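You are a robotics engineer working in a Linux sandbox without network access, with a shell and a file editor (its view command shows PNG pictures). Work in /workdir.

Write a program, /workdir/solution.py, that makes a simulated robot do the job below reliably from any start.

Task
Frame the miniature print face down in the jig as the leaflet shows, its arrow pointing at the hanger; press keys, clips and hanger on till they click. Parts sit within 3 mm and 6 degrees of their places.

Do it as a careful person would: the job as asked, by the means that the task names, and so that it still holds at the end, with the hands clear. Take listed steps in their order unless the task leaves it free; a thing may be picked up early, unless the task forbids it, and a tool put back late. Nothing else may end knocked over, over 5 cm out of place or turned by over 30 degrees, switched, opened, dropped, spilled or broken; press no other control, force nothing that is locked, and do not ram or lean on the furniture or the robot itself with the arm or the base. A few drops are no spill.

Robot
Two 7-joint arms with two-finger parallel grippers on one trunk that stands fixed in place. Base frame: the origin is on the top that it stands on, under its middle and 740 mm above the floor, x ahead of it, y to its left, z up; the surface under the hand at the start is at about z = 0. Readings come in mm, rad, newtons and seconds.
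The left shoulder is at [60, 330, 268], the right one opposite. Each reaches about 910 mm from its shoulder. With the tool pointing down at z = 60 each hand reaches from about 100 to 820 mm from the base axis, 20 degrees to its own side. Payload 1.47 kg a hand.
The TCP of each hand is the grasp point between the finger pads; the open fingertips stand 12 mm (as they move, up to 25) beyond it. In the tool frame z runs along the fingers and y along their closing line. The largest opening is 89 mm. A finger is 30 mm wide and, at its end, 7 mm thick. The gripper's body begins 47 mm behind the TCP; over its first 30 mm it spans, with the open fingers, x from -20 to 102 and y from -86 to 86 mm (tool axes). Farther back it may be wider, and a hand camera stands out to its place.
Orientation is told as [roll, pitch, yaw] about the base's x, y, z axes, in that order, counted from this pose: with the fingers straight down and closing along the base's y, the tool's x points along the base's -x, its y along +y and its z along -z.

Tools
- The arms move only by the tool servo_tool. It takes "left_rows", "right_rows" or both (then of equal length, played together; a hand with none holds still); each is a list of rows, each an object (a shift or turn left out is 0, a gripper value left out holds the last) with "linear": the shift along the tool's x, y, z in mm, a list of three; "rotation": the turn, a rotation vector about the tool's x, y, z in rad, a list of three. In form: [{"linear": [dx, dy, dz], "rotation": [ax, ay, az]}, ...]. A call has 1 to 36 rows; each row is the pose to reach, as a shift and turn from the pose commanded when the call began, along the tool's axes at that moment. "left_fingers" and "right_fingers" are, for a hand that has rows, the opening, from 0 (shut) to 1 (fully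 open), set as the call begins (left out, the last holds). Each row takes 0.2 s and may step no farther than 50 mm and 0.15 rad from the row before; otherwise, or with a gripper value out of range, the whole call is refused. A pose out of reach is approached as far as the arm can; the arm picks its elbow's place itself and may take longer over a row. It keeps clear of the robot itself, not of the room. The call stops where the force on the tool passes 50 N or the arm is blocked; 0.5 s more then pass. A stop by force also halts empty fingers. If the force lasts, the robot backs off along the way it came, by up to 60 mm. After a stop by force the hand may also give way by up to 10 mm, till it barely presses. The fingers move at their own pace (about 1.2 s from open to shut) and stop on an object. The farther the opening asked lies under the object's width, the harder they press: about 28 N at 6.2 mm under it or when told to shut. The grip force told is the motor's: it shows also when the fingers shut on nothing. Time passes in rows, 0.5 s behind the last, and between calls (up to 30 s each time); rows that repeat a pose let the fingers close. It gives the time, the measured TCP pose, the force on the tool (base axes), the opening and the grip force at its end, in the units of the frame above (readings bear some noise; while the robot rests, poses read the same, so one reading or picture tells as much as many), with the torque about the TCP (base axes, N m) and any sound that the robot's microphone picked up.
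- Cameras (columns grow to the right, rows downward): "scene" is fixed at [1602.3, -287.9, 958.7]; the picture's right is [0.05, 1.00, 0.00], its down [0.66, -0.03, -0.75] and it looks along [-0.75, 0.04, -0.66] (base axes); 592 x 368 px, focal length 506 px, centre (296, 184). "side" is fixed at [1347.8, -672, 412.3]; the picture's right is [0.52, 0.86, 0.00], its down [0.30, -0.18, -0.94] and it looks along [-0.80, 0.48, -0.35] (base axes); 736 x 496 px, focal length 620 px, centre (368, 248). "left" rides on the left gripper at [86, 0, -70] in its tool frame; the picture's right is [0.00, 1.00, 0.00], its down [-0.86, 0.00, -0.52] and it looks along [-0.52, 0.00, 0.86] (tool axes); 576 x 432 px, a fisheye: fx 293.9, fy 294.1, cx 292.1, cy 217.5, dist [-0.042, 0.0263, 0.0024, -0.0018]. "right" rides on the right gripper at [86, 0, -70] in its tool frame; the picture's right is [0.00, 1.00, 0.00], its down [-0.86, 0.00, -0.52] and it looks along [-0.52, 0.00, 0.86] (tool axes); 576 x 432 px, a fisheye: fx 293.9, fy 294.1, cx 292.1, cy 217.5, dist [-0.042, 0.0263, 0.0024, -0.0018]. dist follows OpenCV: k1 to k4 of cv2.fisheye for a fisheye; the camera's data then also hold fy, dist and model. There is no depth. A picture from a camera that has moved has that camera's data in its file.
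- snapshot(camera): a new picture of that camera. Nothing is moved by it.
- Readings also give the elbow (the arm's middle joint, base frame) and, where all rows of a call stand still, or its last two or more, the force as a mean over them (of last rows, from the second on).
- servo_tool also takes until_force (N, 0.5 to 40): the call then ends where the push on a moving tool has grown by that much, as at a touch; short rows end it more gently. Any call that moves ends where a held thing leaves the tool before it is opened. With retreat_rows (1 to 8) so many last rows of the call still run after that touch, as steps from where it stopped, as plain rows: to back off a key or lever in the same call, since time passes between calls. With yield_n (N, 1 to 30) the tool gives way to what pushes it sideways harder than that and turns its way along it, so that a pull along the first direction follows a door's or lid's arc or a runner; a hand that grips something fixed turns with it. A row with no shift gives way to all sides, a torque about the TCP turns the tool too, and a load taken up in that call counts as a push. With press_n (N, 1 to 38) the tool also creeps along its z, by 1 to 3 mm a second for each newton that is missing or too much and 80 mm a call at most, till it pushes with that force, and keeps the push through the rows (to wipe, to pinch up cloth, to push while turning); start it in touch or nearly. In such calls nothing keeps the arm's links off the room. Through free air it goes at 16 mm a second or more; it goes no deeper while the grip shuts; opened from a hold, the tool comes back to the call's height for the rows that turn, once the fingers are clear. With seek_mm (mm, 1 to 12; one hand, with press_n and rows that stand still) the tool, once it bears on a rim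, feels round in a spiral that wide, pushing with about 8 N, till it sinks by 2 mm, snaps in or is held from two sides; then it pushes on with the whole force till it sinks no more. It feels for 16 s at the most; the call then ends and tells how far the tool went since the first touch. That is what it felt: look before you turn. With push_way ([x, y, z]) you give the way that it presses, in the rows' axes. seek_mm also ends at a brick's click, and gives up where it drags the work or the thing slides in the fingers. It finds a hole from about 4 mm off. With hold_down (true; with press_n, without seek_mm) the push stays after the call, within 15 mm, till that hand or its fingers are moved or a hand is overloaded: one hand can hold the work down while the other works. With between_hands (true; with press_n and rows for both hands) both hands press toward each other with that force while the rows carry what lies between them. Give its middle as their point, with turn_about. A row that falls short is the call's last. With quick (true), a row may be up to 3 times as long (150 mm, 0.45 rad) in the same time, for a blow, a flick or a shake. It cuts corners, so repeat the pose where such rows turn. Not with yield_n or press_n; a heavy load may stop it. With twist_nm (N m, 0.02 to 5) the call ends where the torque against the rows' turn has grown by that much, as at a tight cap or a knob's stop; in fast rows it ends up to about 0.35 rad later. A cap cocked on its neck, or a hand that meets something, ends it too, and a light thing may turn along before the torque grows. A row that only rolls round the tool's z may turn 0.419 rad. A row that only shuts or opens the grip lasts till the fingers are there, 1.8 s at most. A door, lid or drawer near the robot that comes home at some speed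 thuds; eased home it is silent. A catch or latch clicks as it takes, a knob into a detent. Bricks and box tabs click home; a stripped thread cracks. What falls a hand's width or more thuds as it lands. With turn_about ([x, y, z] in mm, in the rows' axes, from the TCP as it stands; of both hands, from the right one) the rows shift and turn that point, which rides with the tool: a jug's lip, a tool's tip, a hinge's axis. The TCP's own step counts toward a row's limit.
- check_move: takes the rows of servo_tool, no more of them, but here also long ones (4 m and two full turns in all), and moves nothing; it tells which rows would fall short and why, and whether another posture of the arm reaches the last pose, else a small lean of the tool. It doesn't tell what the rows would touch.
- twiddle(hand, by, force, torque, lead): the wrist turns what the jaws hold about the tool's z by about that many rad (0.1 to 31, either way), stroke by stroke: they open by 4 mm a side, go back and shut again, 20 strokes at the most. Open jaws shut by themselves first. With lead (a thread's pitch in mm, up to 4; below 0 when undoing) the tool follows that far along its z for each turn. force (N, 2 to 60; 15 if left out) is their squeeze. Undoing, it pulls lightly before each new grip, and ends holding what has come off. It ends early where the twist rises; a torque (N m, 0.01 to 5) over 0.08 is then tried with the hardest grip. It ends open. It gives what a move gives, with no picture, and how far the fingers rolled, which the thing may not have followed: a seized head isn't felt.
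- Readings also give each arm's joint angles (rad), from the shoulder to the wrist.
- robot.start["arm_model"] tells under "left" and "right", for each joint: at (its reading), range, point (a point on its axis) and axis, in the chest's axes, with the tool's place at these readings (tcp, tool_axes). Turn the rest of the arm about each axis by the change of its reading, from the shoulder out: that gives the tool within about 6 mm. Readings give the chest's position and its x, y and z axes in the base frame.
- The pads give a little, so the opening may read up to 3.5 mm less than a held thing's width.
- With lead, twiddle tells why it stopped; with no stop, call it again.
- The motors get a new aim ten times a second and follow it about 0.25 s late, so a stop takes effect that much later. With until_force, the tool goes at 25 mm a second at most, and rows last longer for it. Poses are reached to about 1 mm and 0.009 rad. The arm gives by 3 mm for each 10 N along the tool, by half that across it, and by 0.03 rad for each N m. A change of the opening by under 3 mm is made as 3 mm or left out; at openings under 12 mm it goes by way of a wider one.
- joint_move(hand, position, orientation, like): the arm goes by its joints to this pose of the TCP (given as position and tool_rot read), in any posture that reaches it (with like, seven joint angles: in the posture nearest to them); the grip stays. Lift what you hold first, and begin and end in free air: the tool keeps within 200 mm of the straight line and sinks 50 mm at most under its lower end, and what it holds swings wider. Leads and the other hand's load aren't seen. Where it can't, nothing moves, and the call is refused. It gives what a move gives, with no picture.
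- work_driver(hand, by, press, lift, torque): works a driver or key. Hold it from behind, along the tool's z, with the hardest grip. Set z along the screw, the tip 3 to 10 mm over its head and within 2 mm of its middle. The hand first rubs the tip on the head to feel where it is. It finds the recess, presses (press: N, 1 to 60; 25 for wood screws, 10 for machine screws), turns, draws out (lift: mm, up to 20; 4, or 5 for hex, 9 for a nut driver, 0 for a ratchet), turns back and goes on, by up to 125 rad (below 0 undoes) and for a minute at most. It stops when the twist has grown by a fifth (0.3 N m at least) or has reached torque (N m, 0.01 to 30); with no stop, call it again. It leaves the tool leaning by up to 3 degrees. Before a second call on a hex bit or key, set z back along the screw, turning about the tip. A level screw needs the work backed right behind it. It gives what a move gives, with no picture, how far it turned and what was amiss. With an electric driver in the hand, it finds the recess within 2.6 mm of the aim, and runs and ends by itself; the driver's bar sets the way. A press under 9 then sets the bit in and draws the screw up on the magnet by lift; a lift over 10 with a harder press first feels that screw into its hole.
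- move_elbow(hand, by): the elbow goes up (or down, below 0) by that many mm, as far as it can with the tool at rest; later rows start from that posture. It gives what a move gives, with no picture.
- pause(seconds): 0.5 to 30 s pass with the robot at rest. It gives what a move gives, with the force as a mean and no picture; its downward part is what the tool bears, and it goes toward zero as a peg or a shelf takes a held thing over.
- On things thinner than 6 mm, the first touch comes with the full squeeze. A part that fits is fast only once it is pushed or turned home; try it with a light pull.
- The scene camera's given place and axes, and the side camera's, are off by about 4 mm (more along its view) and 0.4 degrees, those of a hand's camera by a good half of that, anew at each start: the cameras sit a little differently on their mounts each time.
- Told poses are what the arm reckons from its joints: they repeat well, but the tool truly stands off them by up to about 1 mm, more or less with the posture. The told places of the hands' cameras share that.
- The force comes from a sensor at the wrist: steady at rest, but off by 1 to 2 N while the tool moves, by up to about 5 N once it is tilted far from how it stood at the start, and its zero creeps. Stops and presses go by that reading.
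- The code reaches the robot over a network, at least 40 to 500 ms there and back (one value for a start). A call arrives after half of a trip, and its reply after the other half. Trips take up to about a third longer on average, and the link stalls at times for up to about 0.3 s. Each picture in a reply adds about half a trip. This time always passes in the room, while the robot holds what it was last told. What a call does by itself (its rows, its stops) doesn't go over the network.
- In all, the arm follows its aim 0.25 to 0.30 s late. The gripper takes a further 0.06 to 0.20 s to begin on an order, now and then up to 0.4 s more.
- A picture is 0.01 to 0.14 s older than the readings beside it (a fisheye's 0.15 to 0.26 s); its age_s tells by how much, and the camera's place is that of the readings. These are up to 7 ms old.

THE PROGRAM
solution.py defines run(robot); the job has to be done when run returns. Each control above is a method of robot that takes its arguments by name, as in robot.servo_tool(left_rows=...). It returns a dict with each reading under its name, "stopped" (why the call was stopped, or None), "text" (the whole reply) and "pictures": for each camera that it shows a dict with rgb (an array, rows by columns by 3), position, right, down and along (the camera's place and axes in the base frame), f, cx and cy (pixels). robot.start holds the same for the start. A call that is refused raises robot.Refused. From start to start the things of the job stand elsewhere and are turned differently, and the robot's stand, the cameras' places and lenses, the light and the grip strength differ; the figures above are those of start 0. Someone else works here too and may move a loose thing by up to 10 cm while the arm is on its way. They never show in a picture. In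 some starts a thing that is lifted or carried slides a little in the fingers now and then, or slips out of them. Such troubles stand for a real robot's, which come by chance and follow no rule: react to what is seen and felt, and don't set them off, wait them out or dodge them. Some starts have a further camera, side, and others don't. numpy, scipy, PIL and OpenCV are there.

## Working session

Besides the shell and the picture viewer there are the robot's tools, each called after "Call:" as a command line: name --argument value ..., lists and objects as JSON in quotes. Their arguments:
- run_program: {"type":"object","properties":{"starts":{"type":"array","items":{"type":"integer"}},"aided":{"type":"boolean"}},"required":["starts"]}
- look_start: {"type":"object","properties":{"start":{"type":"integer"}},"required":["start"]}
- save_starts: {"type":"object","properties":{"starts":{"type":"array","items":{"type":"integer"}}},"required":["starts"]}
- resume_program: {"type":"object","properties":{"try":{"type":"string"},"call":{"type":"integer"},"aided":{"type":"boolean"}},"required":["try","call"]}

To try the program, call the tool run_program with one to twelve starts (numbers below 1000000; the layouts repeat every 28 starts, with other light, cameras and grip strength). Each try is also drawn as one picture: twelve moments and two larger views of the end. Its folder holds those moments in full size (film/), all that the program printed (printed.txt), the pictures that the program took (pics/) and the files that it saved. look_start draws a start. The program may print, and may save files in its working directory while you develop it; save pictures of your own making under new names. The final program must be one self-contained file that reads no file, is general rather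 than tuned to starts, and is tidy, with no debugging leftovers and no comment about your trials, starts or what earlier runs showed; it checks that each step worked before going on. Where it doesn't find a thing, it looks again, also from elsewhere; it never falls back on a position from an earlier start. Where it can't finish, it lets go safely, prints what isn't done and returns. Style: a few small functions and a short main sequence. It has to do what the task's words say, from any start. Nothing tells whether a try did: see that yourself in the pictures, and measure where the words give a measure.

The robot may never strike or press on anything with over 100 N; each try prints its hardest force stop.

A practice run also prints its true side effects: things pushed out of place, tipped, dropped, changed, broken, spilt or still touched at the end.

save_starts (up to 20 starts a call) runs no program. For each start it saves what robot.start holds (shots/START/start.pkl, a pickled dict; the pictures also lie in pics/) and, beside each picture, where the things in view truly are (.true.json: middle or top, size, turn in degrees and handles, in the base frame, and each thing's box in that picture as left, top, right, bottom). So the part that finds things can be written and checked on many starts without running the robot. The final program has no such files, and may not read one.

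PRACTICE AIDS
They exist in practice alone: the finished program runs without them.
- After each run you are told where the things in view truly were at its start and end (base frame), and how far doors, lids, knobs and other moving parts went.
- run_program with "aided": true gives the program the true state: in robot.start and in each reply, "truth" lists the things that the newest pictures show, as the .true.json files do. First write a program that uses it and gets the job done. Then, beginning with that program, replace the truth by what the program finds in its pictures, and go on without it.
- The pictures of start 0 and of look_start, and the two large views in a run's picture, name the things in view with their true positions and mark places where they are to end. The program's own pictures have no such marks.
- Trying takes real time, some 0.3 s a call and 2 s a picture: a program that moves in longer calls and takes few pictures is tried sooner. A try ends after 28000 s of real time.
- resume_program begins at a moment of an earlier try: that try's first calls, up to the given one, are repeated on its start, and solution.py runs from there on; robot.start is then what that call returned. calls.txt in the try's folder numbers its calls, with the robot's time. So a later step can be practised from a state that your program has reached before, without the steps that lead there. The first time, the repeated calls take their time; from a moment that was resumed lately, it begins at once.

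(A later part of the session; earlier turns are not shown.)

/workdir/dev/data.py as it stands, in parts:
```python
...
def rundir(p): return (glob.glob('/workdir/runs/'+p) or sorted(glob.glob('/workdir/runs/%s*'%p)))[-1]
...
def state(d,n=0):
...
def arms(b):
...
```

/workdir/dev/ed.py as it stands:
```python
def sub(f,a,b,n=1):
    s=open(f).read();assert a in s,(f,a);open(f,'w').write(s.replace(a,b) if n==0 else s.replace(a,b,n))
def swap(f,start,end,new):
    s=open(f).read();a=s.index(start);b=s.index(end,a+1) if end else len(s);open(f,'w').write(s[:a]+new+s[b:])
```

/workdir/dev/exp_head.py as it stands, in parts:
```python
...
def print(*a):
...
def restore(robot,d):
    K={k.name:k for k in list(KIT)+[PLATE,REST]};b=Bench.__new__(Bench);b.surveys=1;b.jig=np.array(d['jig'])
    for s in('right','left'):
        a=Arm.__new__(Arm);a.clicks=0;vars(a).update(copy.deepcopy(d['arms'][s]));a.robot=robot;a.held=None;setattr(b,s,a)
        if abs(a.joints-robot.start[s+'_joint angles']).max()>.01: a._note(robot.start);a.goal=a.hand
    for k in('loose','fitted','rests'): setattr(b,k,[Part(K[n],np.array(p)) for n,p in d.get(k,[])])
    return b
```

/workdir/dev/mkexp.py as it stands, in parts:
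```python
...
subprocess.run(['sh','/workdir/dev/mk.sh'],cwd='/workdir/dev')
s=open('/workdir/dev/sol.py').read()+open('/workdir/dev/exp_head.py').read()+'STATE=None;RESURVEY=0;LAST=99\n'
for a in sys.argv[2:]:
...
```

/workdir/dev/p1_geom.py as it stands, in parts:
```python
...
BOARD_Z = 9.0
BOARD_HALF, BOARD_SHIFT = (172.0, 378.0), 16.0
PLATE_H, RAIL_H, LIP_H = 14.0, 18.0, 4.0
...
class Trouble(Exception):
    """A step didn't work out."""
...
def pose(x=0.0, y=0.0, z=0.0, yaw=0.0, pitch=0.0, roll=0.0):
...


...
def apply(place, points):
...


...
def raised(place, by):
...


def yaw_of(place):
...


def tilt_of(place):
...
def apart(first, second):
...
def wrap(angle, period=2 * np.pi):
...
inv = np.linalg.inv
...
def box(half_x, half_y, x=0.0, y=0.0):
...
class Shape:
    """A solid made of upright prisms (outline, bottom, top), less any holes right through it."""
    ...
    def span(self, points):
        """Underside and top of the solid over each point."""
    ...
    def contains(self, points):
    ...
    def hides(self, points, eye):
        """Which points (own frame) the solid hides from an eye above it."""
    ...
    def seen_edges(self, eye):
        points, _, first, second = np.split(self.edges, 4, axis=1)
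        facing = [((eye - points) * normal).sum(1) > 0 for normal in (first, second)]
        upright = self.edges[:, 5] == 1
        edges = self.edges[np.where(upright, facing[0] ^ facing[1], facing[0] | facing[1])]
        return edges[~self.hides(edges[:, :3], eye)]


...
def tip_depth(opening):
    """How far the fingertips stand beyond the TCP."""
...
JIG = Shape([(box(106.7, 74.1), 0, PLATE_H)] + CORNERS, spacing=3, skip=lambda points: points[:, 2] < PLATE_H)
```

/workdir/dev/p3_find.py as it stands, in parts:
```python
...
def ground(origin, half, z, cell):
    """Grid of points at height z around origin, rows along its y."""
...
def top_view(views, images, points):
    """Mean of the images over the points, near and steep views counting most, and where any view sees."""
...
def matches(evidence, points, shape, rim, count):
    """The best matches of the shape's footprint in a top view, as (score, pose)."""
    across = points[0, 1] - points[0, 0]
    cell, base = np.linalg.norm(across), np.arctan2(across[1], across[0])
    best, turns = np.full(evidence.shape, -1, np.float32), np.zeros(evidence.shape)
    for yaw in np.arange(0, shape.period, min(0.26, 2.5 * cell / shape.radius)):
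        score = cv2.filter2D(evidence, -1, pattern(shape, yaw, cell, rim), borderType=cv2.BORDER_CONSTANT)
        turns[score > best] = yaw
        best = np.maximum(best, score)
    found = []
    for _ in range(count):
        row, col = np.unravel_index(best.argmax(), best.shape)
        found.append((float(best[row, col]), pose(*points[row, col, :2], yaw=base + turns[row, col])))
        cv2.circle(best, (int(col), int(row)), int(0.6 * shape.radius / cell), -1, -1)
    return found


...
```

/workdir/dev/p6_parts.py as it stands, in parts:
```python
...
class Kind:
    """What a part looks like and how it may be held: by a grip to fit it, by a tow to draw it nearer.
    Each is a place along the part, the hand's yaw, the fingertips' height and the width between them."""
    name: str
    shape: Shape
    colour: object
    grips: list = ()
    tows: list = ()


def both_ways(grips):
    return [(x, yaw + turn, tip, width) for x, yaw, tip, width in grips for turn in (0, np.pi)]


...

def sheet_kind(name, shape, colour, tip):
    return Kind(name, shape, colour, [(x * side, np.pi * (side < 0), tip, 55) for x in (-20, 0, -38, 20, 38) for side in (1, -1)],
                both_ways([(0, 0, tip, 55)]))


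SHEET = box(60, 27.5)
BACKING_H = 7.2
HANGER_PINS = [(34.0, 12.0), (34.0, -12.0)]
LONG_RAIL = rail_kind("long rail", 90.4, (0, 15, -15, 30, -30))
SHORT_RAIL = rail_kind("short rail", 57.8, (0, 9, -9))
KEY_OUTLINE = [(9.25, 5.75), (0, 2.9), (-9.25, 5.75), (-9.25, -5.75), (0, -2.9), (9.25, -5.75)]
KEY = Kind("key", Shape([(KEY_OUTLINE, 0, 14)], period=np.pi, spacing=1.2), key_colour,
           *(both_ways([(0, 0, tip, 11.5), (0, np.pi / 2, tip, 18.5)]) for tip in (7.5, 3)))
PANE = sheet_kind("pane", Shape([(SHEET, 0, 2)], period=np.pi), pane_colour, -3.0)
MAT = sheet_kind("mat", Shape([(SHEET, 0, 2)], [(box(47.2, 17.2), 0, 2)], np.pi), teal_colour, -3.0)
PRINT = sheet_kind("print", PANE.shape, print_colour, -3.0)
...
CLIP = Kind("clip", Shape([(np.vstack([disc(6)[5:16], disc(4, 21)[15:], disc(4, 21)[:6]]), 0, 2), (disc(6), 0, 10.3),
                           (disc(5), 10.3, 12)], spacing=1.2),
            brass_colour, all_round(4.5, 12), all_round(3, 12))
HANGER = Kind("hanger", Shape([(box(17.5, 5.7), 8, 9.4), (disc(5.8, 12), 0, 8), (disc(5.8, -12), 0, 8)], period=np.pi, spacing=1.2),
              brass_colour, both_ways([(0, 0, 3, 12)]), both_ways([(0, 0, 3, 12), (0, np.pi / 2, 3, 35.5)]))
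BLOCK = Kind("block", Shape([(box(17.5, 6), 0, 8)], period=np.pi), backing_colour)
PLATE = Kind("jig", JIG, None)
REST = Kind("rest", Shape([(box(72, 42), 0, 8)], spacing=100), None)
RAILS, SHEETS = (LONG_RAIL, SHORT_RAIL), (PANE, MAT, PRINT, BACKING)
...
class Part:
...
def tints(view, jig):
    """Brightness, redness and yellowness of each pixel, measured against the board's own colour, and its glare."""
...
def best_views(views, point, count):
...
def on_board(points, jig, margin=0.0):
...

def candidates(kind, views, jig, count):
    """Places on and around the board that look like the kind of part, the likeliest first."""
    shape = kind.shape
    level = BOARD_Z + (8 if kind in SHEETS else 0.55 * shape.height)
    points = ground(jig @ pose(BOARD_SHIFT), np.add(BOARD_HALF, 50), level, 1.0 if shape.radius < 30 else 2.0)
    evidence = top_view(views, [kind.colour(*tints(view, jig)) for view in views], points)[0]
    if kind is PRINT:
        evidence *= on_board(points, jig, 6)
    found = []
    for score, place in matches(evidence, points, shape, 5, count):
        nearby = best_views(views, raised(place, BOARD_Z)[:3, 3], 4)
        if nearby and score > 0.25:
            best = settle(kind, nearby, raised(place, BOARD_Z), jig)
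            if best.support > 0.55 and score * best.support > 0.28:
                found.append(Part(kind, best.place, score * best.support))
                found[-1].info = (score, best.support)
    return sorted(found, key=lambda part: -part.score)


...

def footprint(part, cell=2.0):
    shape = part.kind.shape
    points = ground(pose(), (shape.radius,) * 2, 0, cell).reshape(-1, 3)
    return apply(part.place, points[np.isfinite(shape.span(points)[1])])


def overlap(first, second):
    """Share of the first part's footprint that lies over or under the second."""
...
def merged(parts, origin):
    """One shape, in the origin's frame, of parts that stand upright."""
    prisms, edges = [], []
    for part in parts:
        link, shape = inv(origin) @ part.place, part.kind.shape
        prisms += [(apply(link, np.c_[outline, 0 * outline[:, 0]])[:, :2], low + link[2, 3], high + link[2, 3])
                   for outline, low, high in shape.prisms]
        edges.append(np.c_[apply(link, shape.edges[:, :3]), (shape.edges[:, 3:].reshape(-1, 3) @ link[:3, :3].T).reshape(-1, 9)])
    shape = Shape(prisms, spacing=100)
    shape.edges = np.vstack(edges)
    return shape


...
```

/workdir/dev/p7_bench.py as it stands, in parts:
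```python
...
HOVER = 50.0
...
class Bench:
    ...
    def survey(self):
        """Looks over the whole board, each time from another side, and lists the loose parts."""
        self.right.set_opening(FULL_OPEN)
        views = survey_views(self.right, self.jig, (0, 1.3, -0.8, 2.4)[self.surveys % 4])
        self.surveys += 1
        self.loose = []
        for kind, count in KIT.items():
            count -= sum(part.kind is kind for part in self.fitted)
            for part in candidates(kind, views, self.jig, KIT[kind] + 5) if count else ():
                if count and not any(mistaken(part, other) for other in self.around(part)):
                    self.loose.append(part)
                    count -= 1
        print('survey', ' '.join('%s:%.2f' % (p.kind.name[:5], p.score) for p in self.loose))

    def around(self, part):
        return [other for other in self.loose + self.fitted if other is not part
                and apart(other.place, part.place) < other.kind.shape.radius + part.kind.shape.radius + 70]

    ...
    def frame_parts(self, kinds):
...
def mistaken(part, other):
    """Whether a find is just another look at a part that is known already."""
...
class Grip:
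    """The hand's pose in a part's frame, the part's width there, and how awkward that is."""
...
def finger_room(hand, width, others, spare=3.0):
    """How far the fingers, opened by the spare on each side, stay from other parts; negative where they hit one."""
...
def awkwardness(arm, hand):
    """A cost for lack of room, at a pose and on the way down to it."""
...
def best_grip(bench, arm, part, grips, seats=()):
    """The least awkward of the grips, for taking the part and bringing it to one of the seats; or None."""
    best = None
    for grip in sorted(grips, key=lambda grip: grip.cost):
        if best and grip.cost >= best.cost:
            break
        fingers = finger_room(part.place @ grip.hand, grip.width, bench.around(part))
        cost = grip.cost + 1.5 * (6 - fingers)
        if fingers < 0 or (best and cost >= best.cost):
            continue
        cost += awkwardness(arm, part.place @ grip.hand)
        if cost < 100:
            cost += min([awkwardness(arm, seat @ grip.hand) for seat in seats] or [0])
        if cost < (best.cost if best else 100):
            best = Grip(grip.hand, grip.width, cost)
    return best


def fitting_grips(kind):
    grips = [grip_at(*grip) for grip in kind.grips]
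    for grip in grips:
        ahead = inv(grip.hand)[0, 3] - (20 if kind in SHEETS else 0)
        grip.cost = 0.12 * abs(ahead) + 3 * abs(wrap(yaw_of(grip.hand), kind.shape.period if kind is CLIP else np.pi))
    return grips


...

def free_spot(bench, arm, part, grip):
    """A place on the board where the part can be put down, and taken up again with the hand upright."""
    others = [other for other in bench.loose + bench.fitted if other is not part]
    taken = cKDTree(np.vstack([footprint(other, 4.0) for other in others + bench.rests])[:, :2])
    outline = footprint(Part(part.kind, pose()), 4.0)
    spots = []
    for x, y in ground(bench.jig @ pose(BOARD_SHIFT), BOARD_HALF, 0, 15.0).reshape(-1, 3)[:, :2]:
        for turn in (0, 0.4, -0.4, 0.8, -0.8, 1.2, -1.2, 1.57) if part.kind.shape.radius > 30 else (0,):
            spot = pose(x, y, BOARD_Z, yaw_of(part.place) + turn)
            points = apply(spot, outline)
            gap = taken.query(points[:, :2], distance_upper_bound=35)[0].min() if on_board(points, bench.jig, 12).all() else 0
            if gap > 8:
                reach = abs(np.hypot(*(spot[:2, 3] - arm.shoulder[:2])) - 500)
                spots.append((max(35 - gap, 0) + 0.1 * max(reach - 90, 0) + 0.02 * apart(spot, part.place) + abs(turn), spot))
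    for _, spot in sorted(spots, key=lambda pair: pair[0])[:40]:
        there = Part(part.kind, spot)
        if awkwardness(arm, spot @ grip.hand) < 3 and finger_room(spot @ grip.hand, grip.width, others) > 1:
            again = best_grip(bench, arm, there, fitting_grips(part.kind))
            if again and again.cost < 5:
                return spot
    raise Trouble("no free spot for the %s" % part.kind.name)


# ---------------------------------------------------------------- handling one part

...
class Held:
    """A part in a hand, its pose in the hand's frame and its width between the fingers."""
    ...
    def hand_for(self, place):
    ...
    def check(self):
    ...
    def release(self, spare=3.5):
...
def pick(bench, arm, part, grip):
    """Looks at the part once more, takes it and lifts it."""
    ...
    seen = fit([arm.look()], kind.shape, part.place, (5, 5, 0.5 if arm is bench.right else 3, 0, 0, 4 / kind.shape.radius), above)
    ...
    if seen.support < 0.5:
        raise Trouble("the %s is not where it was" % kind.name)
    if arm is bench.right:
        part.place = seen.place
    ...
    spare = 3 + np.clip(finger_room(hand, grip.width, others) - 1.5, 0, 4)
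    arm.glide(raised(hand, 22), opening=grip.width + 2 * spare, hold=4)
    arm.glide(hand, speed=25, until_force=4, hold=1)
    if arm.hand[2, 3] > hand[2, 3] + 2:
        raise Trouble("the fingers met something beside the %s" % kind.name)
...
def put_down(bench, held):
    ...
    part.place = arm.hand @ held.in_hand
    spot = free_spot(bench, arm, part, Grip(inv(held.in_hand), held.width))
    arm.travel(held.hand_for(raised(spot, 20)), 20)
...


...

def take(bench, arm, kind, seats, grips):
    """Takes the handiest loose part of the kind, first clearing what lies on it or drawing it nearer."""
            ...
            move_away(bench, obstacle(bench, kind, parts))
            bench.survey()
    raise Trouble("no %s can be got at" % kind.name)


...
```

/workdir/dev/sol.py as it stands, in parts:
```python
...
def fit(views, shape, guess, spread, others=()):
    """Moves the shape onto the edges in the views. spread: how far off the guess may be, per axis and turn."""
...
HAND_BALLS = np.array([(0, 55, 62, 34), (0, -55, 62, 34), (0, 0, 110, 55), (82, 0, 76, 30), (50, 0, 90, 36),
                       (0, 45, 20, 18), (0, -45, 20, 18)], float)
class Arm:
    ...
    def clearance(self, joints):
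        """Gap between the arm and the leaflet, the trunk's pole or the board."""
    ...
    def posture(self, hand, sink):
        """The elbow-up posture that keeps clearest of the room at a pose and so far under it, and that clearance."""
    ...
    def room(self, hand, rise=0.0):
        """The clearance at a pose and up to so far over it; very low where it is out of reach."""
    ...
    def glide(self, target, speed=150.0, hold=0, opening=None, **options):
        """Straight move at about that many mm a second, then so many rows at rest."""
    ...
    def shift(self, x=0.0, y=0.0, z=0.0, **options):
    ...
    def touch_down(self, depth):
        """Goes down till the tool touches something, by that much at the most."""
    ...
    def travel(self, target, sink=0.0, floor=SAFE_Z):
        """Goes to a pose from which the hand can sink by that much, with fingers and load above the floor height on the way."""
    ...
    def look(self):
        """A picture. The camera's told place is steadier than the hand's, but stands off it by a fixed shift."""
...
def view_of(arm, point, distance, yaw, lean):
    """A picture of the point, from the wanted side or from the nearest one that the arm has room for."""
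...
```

```bash
cd /workdir/dev
python3 - <<'E'
from ed import *
sub('p1_geom.py','''        upright = self.edges[:, 5] == 1
        edges = self.edges[np.where(upright, facing[0] ^ facing[1], facing[0] | facing[1])]
        return edges[~self.hides(edges[:, :3], eye)]
''','''        faint = (self.edges[:, 5] == 1) | ((first * second).sum(1) > 0.9)
        edges = self.edges[np.where(faint, facing[0] ^ facing[1], facing[0] | facing[1])]
        return edges[~self.hides(edges[:, :3], eye)]

    def moved_edges(self, link):
        return np.c_[apply(link, self.edges[:, :3]), (self.edges[:, 3:].reshape(-1, 3) @ link[:3, :3].T).reshape(-1, 9)]

    def toppled(self, turn):
        """The same solid as it lies after such a turn."""
        points = apply(turn, self.edges[:, :3])
        size = np.ptp(points, axis=0)
        link = pose(*(-points.min(0) - size * (0.5, 0.5, 0))) @ turn
        shape = Shape([(box(*size[:2] / 2), 0, size[2])], spacing=100)
        rows, cols, levels = np.meshgrid(*map(np.arange, shape.top.shape), np.arange(0, size[2], 0.3), indexing="ij")
        grid = np.stack([cols * self.CELL + shape.low[0], rows * self.CELL + shape.low[1], levels], -1)
        inside = self.contains(apply(inv(link), grid))
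        shape.under, shape.top = np.where(inside, levels, np.inf).min(2), np.where(inside, levels, -np.inf).max(2)
        shape.edges = self.moved_edges(link)
        return shape
''')
sub('p6_parts.py','''        edges.append(np.c_[apply(link, shape.edges[:, :3]), (shape.edges[:, 3:].reshape(-1, 3) @ link[:3, :3].T).reshape(-1, 9)])''','''        edges.append(shape.moved_edges(link))''')
sub('p6_parts.py','''    Each is a place along the part, the hand's yaw, the fingertips' height and the width between them."""''','''    Each is a place along the part, the hand's yaw, the fingertips' height, the width between them and any tilt."""''')
sub('p6_parts.py','''    return [(x, yaw + turn, tip, width) for x, yaw, tip, width in grips for turn in (0, np.pi)]''','''    return [(x, yaw + turn, *rest) for x, yaw, *rest in grips for turn in (0, np.pi)]''')
swap('p6_parts.py','def sheet_kind','SHEET = ','''def sheet_kind(name, shape, colour, tip):
    """Where a sheet lies flat on something, only the corners of tilted fingers get a hold on it."""
    grips = [(x * side, np.pi * (side < 0), tip, 55) for x in (-20, 0, -38, 20, 38) for side in (1, -1)]
    return Kind(name, shape, colour, grips + both_ways([(0, 0, 0.7, 55, 0.25)]), both_ways([(0, 0, tip, 55)]))


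def toppled_kind(kind, pitch, yaw):
    """A small part that has fallen over. Its x points to where its top is, and so does the hand that rights it."""
    shape = kind.shape.toppled(pose(pitch=pitch) @ pose(yaw=yaw))
    length, width = shape.high - shape.low - 2
    sides = (1, -1) if kind is KEY or pitch > 2 else (1,)
    return Kind("fallen " + kind.name, shape, kind.colour, [(side * (13.5 - length / 2), np.pi * (side < 0), 1.0, width) for side in sides])


''')
sub('p6_parts.py','''KIT = {''','''FALLEN = {kind: [toppled_kind(kind, *np.radians(turn)) for turn in turns] for kind, turns in (
    (KEY, [(90, 90), (90, 0)]), (CLIP, [(90, 84.5), (90, -84.5), (180, 90)]), (HANGER, [(90, 90), (180, 90)]))}
KIT = {''')
swap('p6_parts.py','def candidates','def footprint','''def heights(points, jig, parts):
    """Height of the table, the board or the topmost large part at each point."""
    top = BOARD_Z * on_board(points, jig)
    for part in parts:
        if part.kind.shape.radius > 30:
            local = apply(inv(part.place), points)
            top = np.maximum(top, points[..., 2] - local[..., 2] + part.kind.shape.span(local)[1])
    return top


def candidates(kind, views, jig, parts):
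    """Places on and around the board that look like the kind of part, the likeliest first."""
    shape, found = kind.shape, []
    points = ground(jig @ pose(BOARD_SHIFT), np.add(BOARD_HALF, 50), BOARD_Z, 1.0 if shape.radius < 30 else 2.0)
    if kind in FALLEN:
        points[..., 2] = cv2.medianBlur(np.float32(heights(points, jig, parts)), 5)
    lift = (0, 0, 8 if kind in SHEETS else 0.55 * shape.height)
    evidence = top_view(views, [kind.colour(*tints(view, jig)) for view in views], points + lift)[0]
    if kind is PRINT:
        evidence *= on_board(points, jig, 6)
    for score, place in matches(evidence, points, shape, 5, KIT[kind] + 5):
        nearby = best_views(views, place[:3, 3], 4)
        if nearby and score > 0.15:
            best = settle(kind, nearby, place, jig)
            found.append(Part(kind, best.place, score * best.support * (1 if best.support > 0.55 else 0.5)))
    return sorted(found, key=lambda part: -part.score)


def settle(kind, views, place, jig):
    """Fits a part that was found by its colour, either way round and at whatever height and slant it lies."""
    turn = 7 / kind.shape.radius
    guesses = [(pose(z=5), (5, 5, 7, 0, 0, turn))] if kind in SHEETS else [(pose(), (5, 5, 1, 0, 0, turn))]
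    if kind in RAILS + SHEETS and JIG.contains(apply(inv(jig), place[:3, 3] + (0, 0, 5))):
        guesses += [(pose(z=z), (8, 8, 7, 0.1, 0.08, turn)) for z in (PLATE_H + 3, PLATE_H + RAIL_H - 3)]
    elif kind in SHEETS:
        guesses += [(pose(z=7, roll=roll, pitch=pitch), (5, 5, 6, 0.12, 0.07, turn))
                    for roll, pitch in ((0, 0), (0.2, 0), (-0.2, 0), (0, 0.12), (0, -0.12))]
    if kind in RAILS:
        guesses += [(guess @ pose(y=7, yaw=np.pi), spread) for guess, spread in guesses]
    fits = [fit(views, kind.shape, place @ guess, spread) for guess, spread in guesses]
    best = max(fits, key=lambda found: found.support - 0.03 * (tilt_of(found.place) > 1e-3))
    for level in (BOARD_Z, BOARD_Z + BLOCK.shape.height):
        if tilt_of(best.place) < 0.025 and abs(best.place[2, 3] - level) < 1.6:
            best.place = pose(*best.place[:2, 3], level, yaw_of(best.place))
    return best


def examine(arm, part):
    """Looks closely, from three sides, at what may be a small part. Returns it as it stands or lies."""
    middle = footprint(part).mean(0)
    views = [view_of(arm, middle, 165, yaw, 0.45) for yaw in np.arange(3) * 2 * np.pi / 3]
    found = []
    for kind in [part.kind] + FALLEN[part.kind]:
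        centred = pose(*-(kind.shape.low + kind.shape.high) / 2)
        rough = max((fit(views, kind.shape, pose(*middle, yaw) @ centred, (7, 7, 1, 0, 0, 0.25))
                     for yaw in np.arange(0, kind.shape.period, 0.45)), key=lambda found: found.support)
        fine = fit(views, kind.shape, rough.place, (2, 2, 3, 0.2, 0.2, 0.1))
        best = fine if fine.support > rough.support + 0.08 else rough
        found.append(Part(kind, best.place, best.support))
    print('  examine', middle, ' '.join('%s:%.2f' % (p.kind.name, p.score) for p in found))
    return max(found, key=lambda part: part.score)


''')
sub('p3_find.py','pose(*points[row, col, :2], yaw=base + turns[row, col])','pose(*points[row, col], yaw=base + turns[row, col])')
swap('p7_bench.py','        self.surveys += 1','    def around','''        known, self.loose = self.loose, []
        for kind, count in KIT.items():
            count -= len(self.frame_parts([kind]))
            for part in candidates(kind, views, self.jig, self.loose + self.fitted) if count else ():
                if count and self.confirmed(part, known):
                    self.loose.append(part)
                    count -= 1
        self.surveys += 1
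        print('survey', ' '.join('%s:%.2f' % (p.kind.name[:8], p.score) for p in self.loose))

    def confirmed(self, part, known):
        """Whether a find is a part. A small one that wasn't there before may have fallen, and gets a closer look."""
        if any(mistaken(part, other) for other in self.around(part)):
            return False
        if not self.surveys or part.kind not in FALLEN or any(old.kind is part.kind and apart(old.place, part.place) < 3 for old in known):
            return part.score > 0.28
        closer = examine(self.right, part)
        part.kind, part.place, part.score = closer.kind, closer.place, closer.score
        return part.score > 0.6 and not any(mistaken(part, other) for other in self.around(part))

''')
sub('p7_bench.py','''        fingers = finger_room(part.place @ grip.hand, grip.width, bench.around(part))
''','''        tips = apply(part.place @ grip.hand, np.c_[box(15, grip.width / 2), np.full(4, -tip_depth(grip.width))])
        if (tips[:, 2] < heights(tips, bench.jig, ()) - 1).any():
            continue
        fingers = finger_room(part.place @ grip.hand, grip.width, bench.around(part))
''')
sub('p7_bench.py','''        grip.cost = 0.12 * abs(ahead) + 3 * abs(wrap(yaw_of(grip.hand), kind.shape.period if kind is CLIP else np.pi))''','''        turn = abs(wrap(yaw_of(grip.hand), kind.shape.period if kind is CLIP else np.pi))
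        grip.cost = 0.12 * abs(ahead) + 3 * turn + 40 * tilt_of(grip.hand)''')
swap('p7_bench.py','def free_spot','# ---------------------------------------------------------------- handling','''def free_spots(bench, arm, part):
    """Places on the board where the part can be put down, the best first."""
    others = [other for other in bench.loose + bench.fitted + bench.rests if other is not part]
    taken = cKDTree(np.vstack([footprint(other, 4.0) for other in others])[:, :2])
    outline = footprint(Part(part.kind, pose()), 4.0)
    spots = []
    for x, y in ground(bench.jig @ pose(BOARD_SHIFT), BOARD_HALF, 0, 15.0).reshape(-1, 3)[:, :2]:
        for turn in (0, 0.4, -0.4, 0.8, -0.8, 1.2, -1.2, 1.57) if part.kind.shape.radius > 30 else (0,):
            spot = pose(x, y, BOARD_Z, yaw_of(part.place) + turn)
            points = apply(spot, outline)
            gap = taken.query(points[:, :2], distance_upper_bound=35)[0].min() if on_board(points, bench.jig, 12).all() else 0
            if gap > 8:
                reach = abs(np.hypot(*(spot[:2, 3] - arm.shoulder[:2])) - 500)
                spots.append((max(35 - gap, 0) + 0.1 * max(reach - 90, 0) + 0.02 * apart(spot, part.place) + abs(turn), spot))
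    return [spot for _, spot in sorted(spots, key=lambda pair: pair[0])[:120]]


def spot_for(bench, held):
    """A free spot where the held part can be put down, and taken up again with ease."""
    arm, kind, others = held.arm, held.part.kind, bench.loose + bench.fitted
    for spot in free_spots(bench, arm, held.part):
        hand = held.hand_for(spot)
        if awkwardness(arm, hand) < 3 and finger_room(hand, held.width, others) > 1:
            again = best_grip(bench, arm, Part(kind, spot), fitting_grips(kind))
            if again and (again.cost < 5 or kind in SHEETS):
                return spot
    raise Trouble("no free spot for the %s" % kind.name)


def tipping_pose(bench, held):
    """A pose in which the hand, tipped far back, can set a fallen part on a free spot."""
    arm = held.arm
    tops = np.vstack([footprint(other, 4.0) + (0, 0, other.kind.shape.height) for other in bench.loose + bench.fitted + bench.rests])
    for spot, turn in product(free_spots(bench, arm, held.part), (0, 0.6, -0.6)):
        outward = np.arctan2(*(spot[:2, 3] - arm.shoulder[:2])[::-1])
        hand = pose(*spot[:3, 3], outward + turn, -1.12) @ pose(15, 0, tip_depth(held.width))
        gaps = cKDTree(tops).query(apply(hand, HAND_BALLS[:, :3]))[0] - HAND_BALLS[:, 3]
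        if on_board(spot[:3, 3], bench.jig, 35) and gaps.min() > 8 and arm.room(hand, HOVER) > 3:
            return hand
    raise Trouble("no free spot for the %s" % held.part.kind.name)


''')
sub('p7_bench.py','spot = free_spot(bench, arm, part, Grip(inv(held.in_hand), held.width))','spot = spot_for(bench, held)')
sub('p7_bench.py','''    arm.glide(raised(hand, 22), opening=grip.width + 2 * spare, hold=4)
    arm.glide(hand, speed=25, until_force=4, hold=1)
''','''    if kind in SHEETS and tilt_of(grip.hand) > 0.1:
        hand, spare = raised(hand, -2), min(spare, 4)
    arm.glide(raised(hand, 22), opening=grip.width + 2 * spare, hold=4)
    arm.glide(hand, speed=25, until_force=4, hold=1)
''')
sub('p7_bench.py','''    if arm.hand[2, 3] > hand[2, 3] + 2:''','''    if (arm.hand - part.place @ grip.hand)[2, 3] > 2:''')
sub('p7_bench.py','''def take(bench''','''def set_upright(bench, part):
    """Gives a fallen part a quarter turn toward its base."""
    arm = bench.right
    grip = best_grip(bench, arm, part, fitting_grips(part.kind))
    if grip is None:
        raise Trouble("the %s can't be got at" % part.kind.name)
    held = pick(bench, arm, part, grip)
    arm.travel(raised(tipping_pose(bench, held), 25), 25)
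    held.check()
    arm.touch_down(28)
    print('  tipped', arm.hand[:3, 3], arm.joints, arm.clearance(arm.joints))
    held.release(6)
    arm.shift(z=HOVER)


def tidy(bench):
    """Surveys the board, rights what has fallen over and takes what is loose off the jig."""
    for _ in range(4):
        bench.survey()
        fallen = [part for part in bench.loose if part.kind not in KIT]
        strays = [part for part in bench.loose if part.kind is not BLOCK and overlap(part, bench.fitted[0]) > 0.05]
        if not fallen + strays:
            return
        (set_upright if fallen else move_away)(bench, (fallen + strays)[0])


def take(bench''')
sub('p9_main.py','''                bench.survey()''','''                tidy(bench)''')
sub('exp_head.py','list(KIT)+[PLATE,REST]','list(KIT)+[PLATE,REST]+sum(FALLEN.values(),[])')
E
sh mk.sh; cat > t.py <<'E'
from data import *
t=time.time()
for k,v in FALLEN.items():
    for f in v: print(f.name,f.shape.low,f.shape.high,round(f.shape.height,1),np.round(f.grips,1).tolist(),len(f.shape.edges))
d=rundir('024_start8');b=arms(state(d,13));b.rests=[Part(REST,p) for n,p in b.st['rests']];a=b.right
p=[p for p in b.loose if p.kind is CLIP][0];b.loose.remove(p);f=FALLEN[CLIP][0];p.kind=f
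g=best_grip(b,a,p,fitting_grips(f));print(g)
h=tipping_pose(b,Held(a,p,inv(g.hand),g.width));print(h,a.posture(raised(h,25),25),time.time()-t)
E
python3 t.py
```

```text
fallen key [ -8.   -10.25] [ 8.   10.25] 11.5 [[6.5, 0.0, 1.0, 18.5], [-6.5, 3.1, 1.0, 18.5]] 166
fallen key [-8.   -6.75] [8.   6.75] 18.5 [[6.5, 0.0, 1.0, 11.5], [-6.5, 3.1, 1.0, 11.5]] 166
fallen clip [ -7.   -16.41] [ 7.   16.41] 12.0 [[7.5, 0.0, 1.0, 30.8]] 323
fallen clip [ -7.   -16.41] [ 7.   16.41] 12.0 [[7.5, 0.0, 1.0, 30.8]] 323
fallen clip [ -7.   -16.45] [ 7.   16.45] 12.0 [[7.5, 0.0, 1.0, 30.9], [-7.5, 3.1, 1.0, 30.9]] 323
fallen hanger [ -5.7 -18.8] [ 5.7 18.8] 11.6 [[8.8, 0.0, 1.0, 35.6]] 452
fallen hanger [ -6.8 -18.8] [ 6.8 18.8] 9.4 [[7.7, 0.0, 1.0, 35.6], [-7.7, 3.1, 1.0, 35.6]] 452
NoneTraceback (most recent call last):
  File "/workdir/dev/t.py", line 8, in <module>
    h=tipping_pose(b,Held(a,p,inv(g.hand),g.width));print(h,a.posture(raised(h,25),25),time.time()-t)
                                  ^^^^^^
AttributeError: 'NoneType' object has no attribute 'hand'
```

```bash
cd /workdir/dev && ls -la && wc -l p*.py
```

```text
total 312
drwxr-xr-x 2 agent agent  4096 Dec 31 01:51 .
drwxr-xr-x 8 agent agent  4096 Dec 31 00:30 ..
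-rw-r--r-- 1 agent agent  9194 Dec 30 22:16 coarse.pkl
-rw-r--r-- 1 agent agent  2573 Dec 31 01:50 data.py
-rw-r--r-- 1 agent agent  1803 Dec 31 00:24 e_clip.py
-rw-r--r-- 1 agent agent  1805 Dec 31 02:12 e_flat.py
-rw-r--r-- 1 agent agent   526 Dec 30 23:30 e_jm.py
-rw-r--r-- 1 agent agent   498 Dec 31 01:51 e_steps.py
-rw-r--r-- 1 agent agent   263 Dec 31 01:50 ed.py
-rw-r--r-- 1 agent agent  2016 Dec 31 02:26 exp_head.py
-rw-r--r-- 1 agent agent  1902 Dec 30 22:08 fingers0.py
-rw-r--r-- 1 agent agent  5869 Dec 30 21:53 fit0.py
-rw-r--r-- 1 agent agent  2653 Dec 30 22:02 head.py
-rw-r--r-- 1 agent agent   291 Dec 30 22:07 kin0.py
-rw-r--r-- 1 agent agent  2615 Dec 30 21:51 lib.py
-rw-r--r-- 1 agent agent   887 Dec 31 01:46 looks.py
-rwxr-xr-x 1 agent agent    89 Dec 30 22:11 mk.sh
-rw-r--r-- 1 agent agent   672 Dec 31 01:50 mkexp.py
-rw-r--r-- 1 agent agent  8503 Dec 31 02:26 p1_geom.py
-rw-r--r-- 1 agent agent  7107 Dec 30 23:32 p2_view.py
-rw-r--r-- 1 agent agent  4900 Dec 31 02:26 p3_find.py
-rw-r--r-- 1 agent agent 10695 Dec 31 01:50 p4_arm.py
-rw-r--r-- 1 agent agent  1861 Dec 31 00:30 p5_survey.py
-rw-r--r-- 1 agent agent 12579 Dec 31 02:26 p6_parts.py
-rw-r--r-- 1 agent agent 17032 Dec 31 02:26 p7_bench.py
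-rw-r--r-- 1 agent agent 10374 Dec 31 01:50 p8_steps.py
-rw-r--r-- 1 agent agent  1226 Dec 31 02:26 p9_main.py
-rw-r--r-- 1 agent agent   761 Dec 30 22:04 sheet.py
-rw-r--r-- 1 agent agent 74277 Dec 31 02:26 sol.py
-rw-r--r-- 1 agent agent  1337 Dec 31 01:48 st.py
-rw-r--r-- 1 agent agent   520 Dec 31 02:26 t.py
-rw-r--r-- 1 agent agent   879 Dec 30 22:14 t_arm.py
-rw-r--r-- 1 agent agent  1051 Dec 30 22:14 t_coarse.py
-rw-r--r-- 1 agent agent  1063 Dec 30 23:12 t_far.py
-rw-r--r-- 1 agent agent  1112 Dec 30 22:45 t_find.py
-rw-r--r-- 1 agent agent  1639 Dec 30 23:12 t_links.py
-rw-r--r-- 1 agent agent   935 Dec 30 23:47 t_rail.py
-rw-r--r-- 1 agent agent  1083 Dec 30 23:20 t_survey.py
-rw-r--r-- 1 agent agent   791 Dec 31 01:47 tr.py
-rw-r--r-- 1 agent agent  1133 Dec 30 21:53 x24.pkl
  198 p1_geom.py
  143 p2_view.py
   91 p3_find.py
  189 p4_arm.py
   34 p5_survey.py
  250 p6_parts.py
  357 p7_bench.py
  230 p8_steps.py
   35 p9_main.py
 1527 total
```

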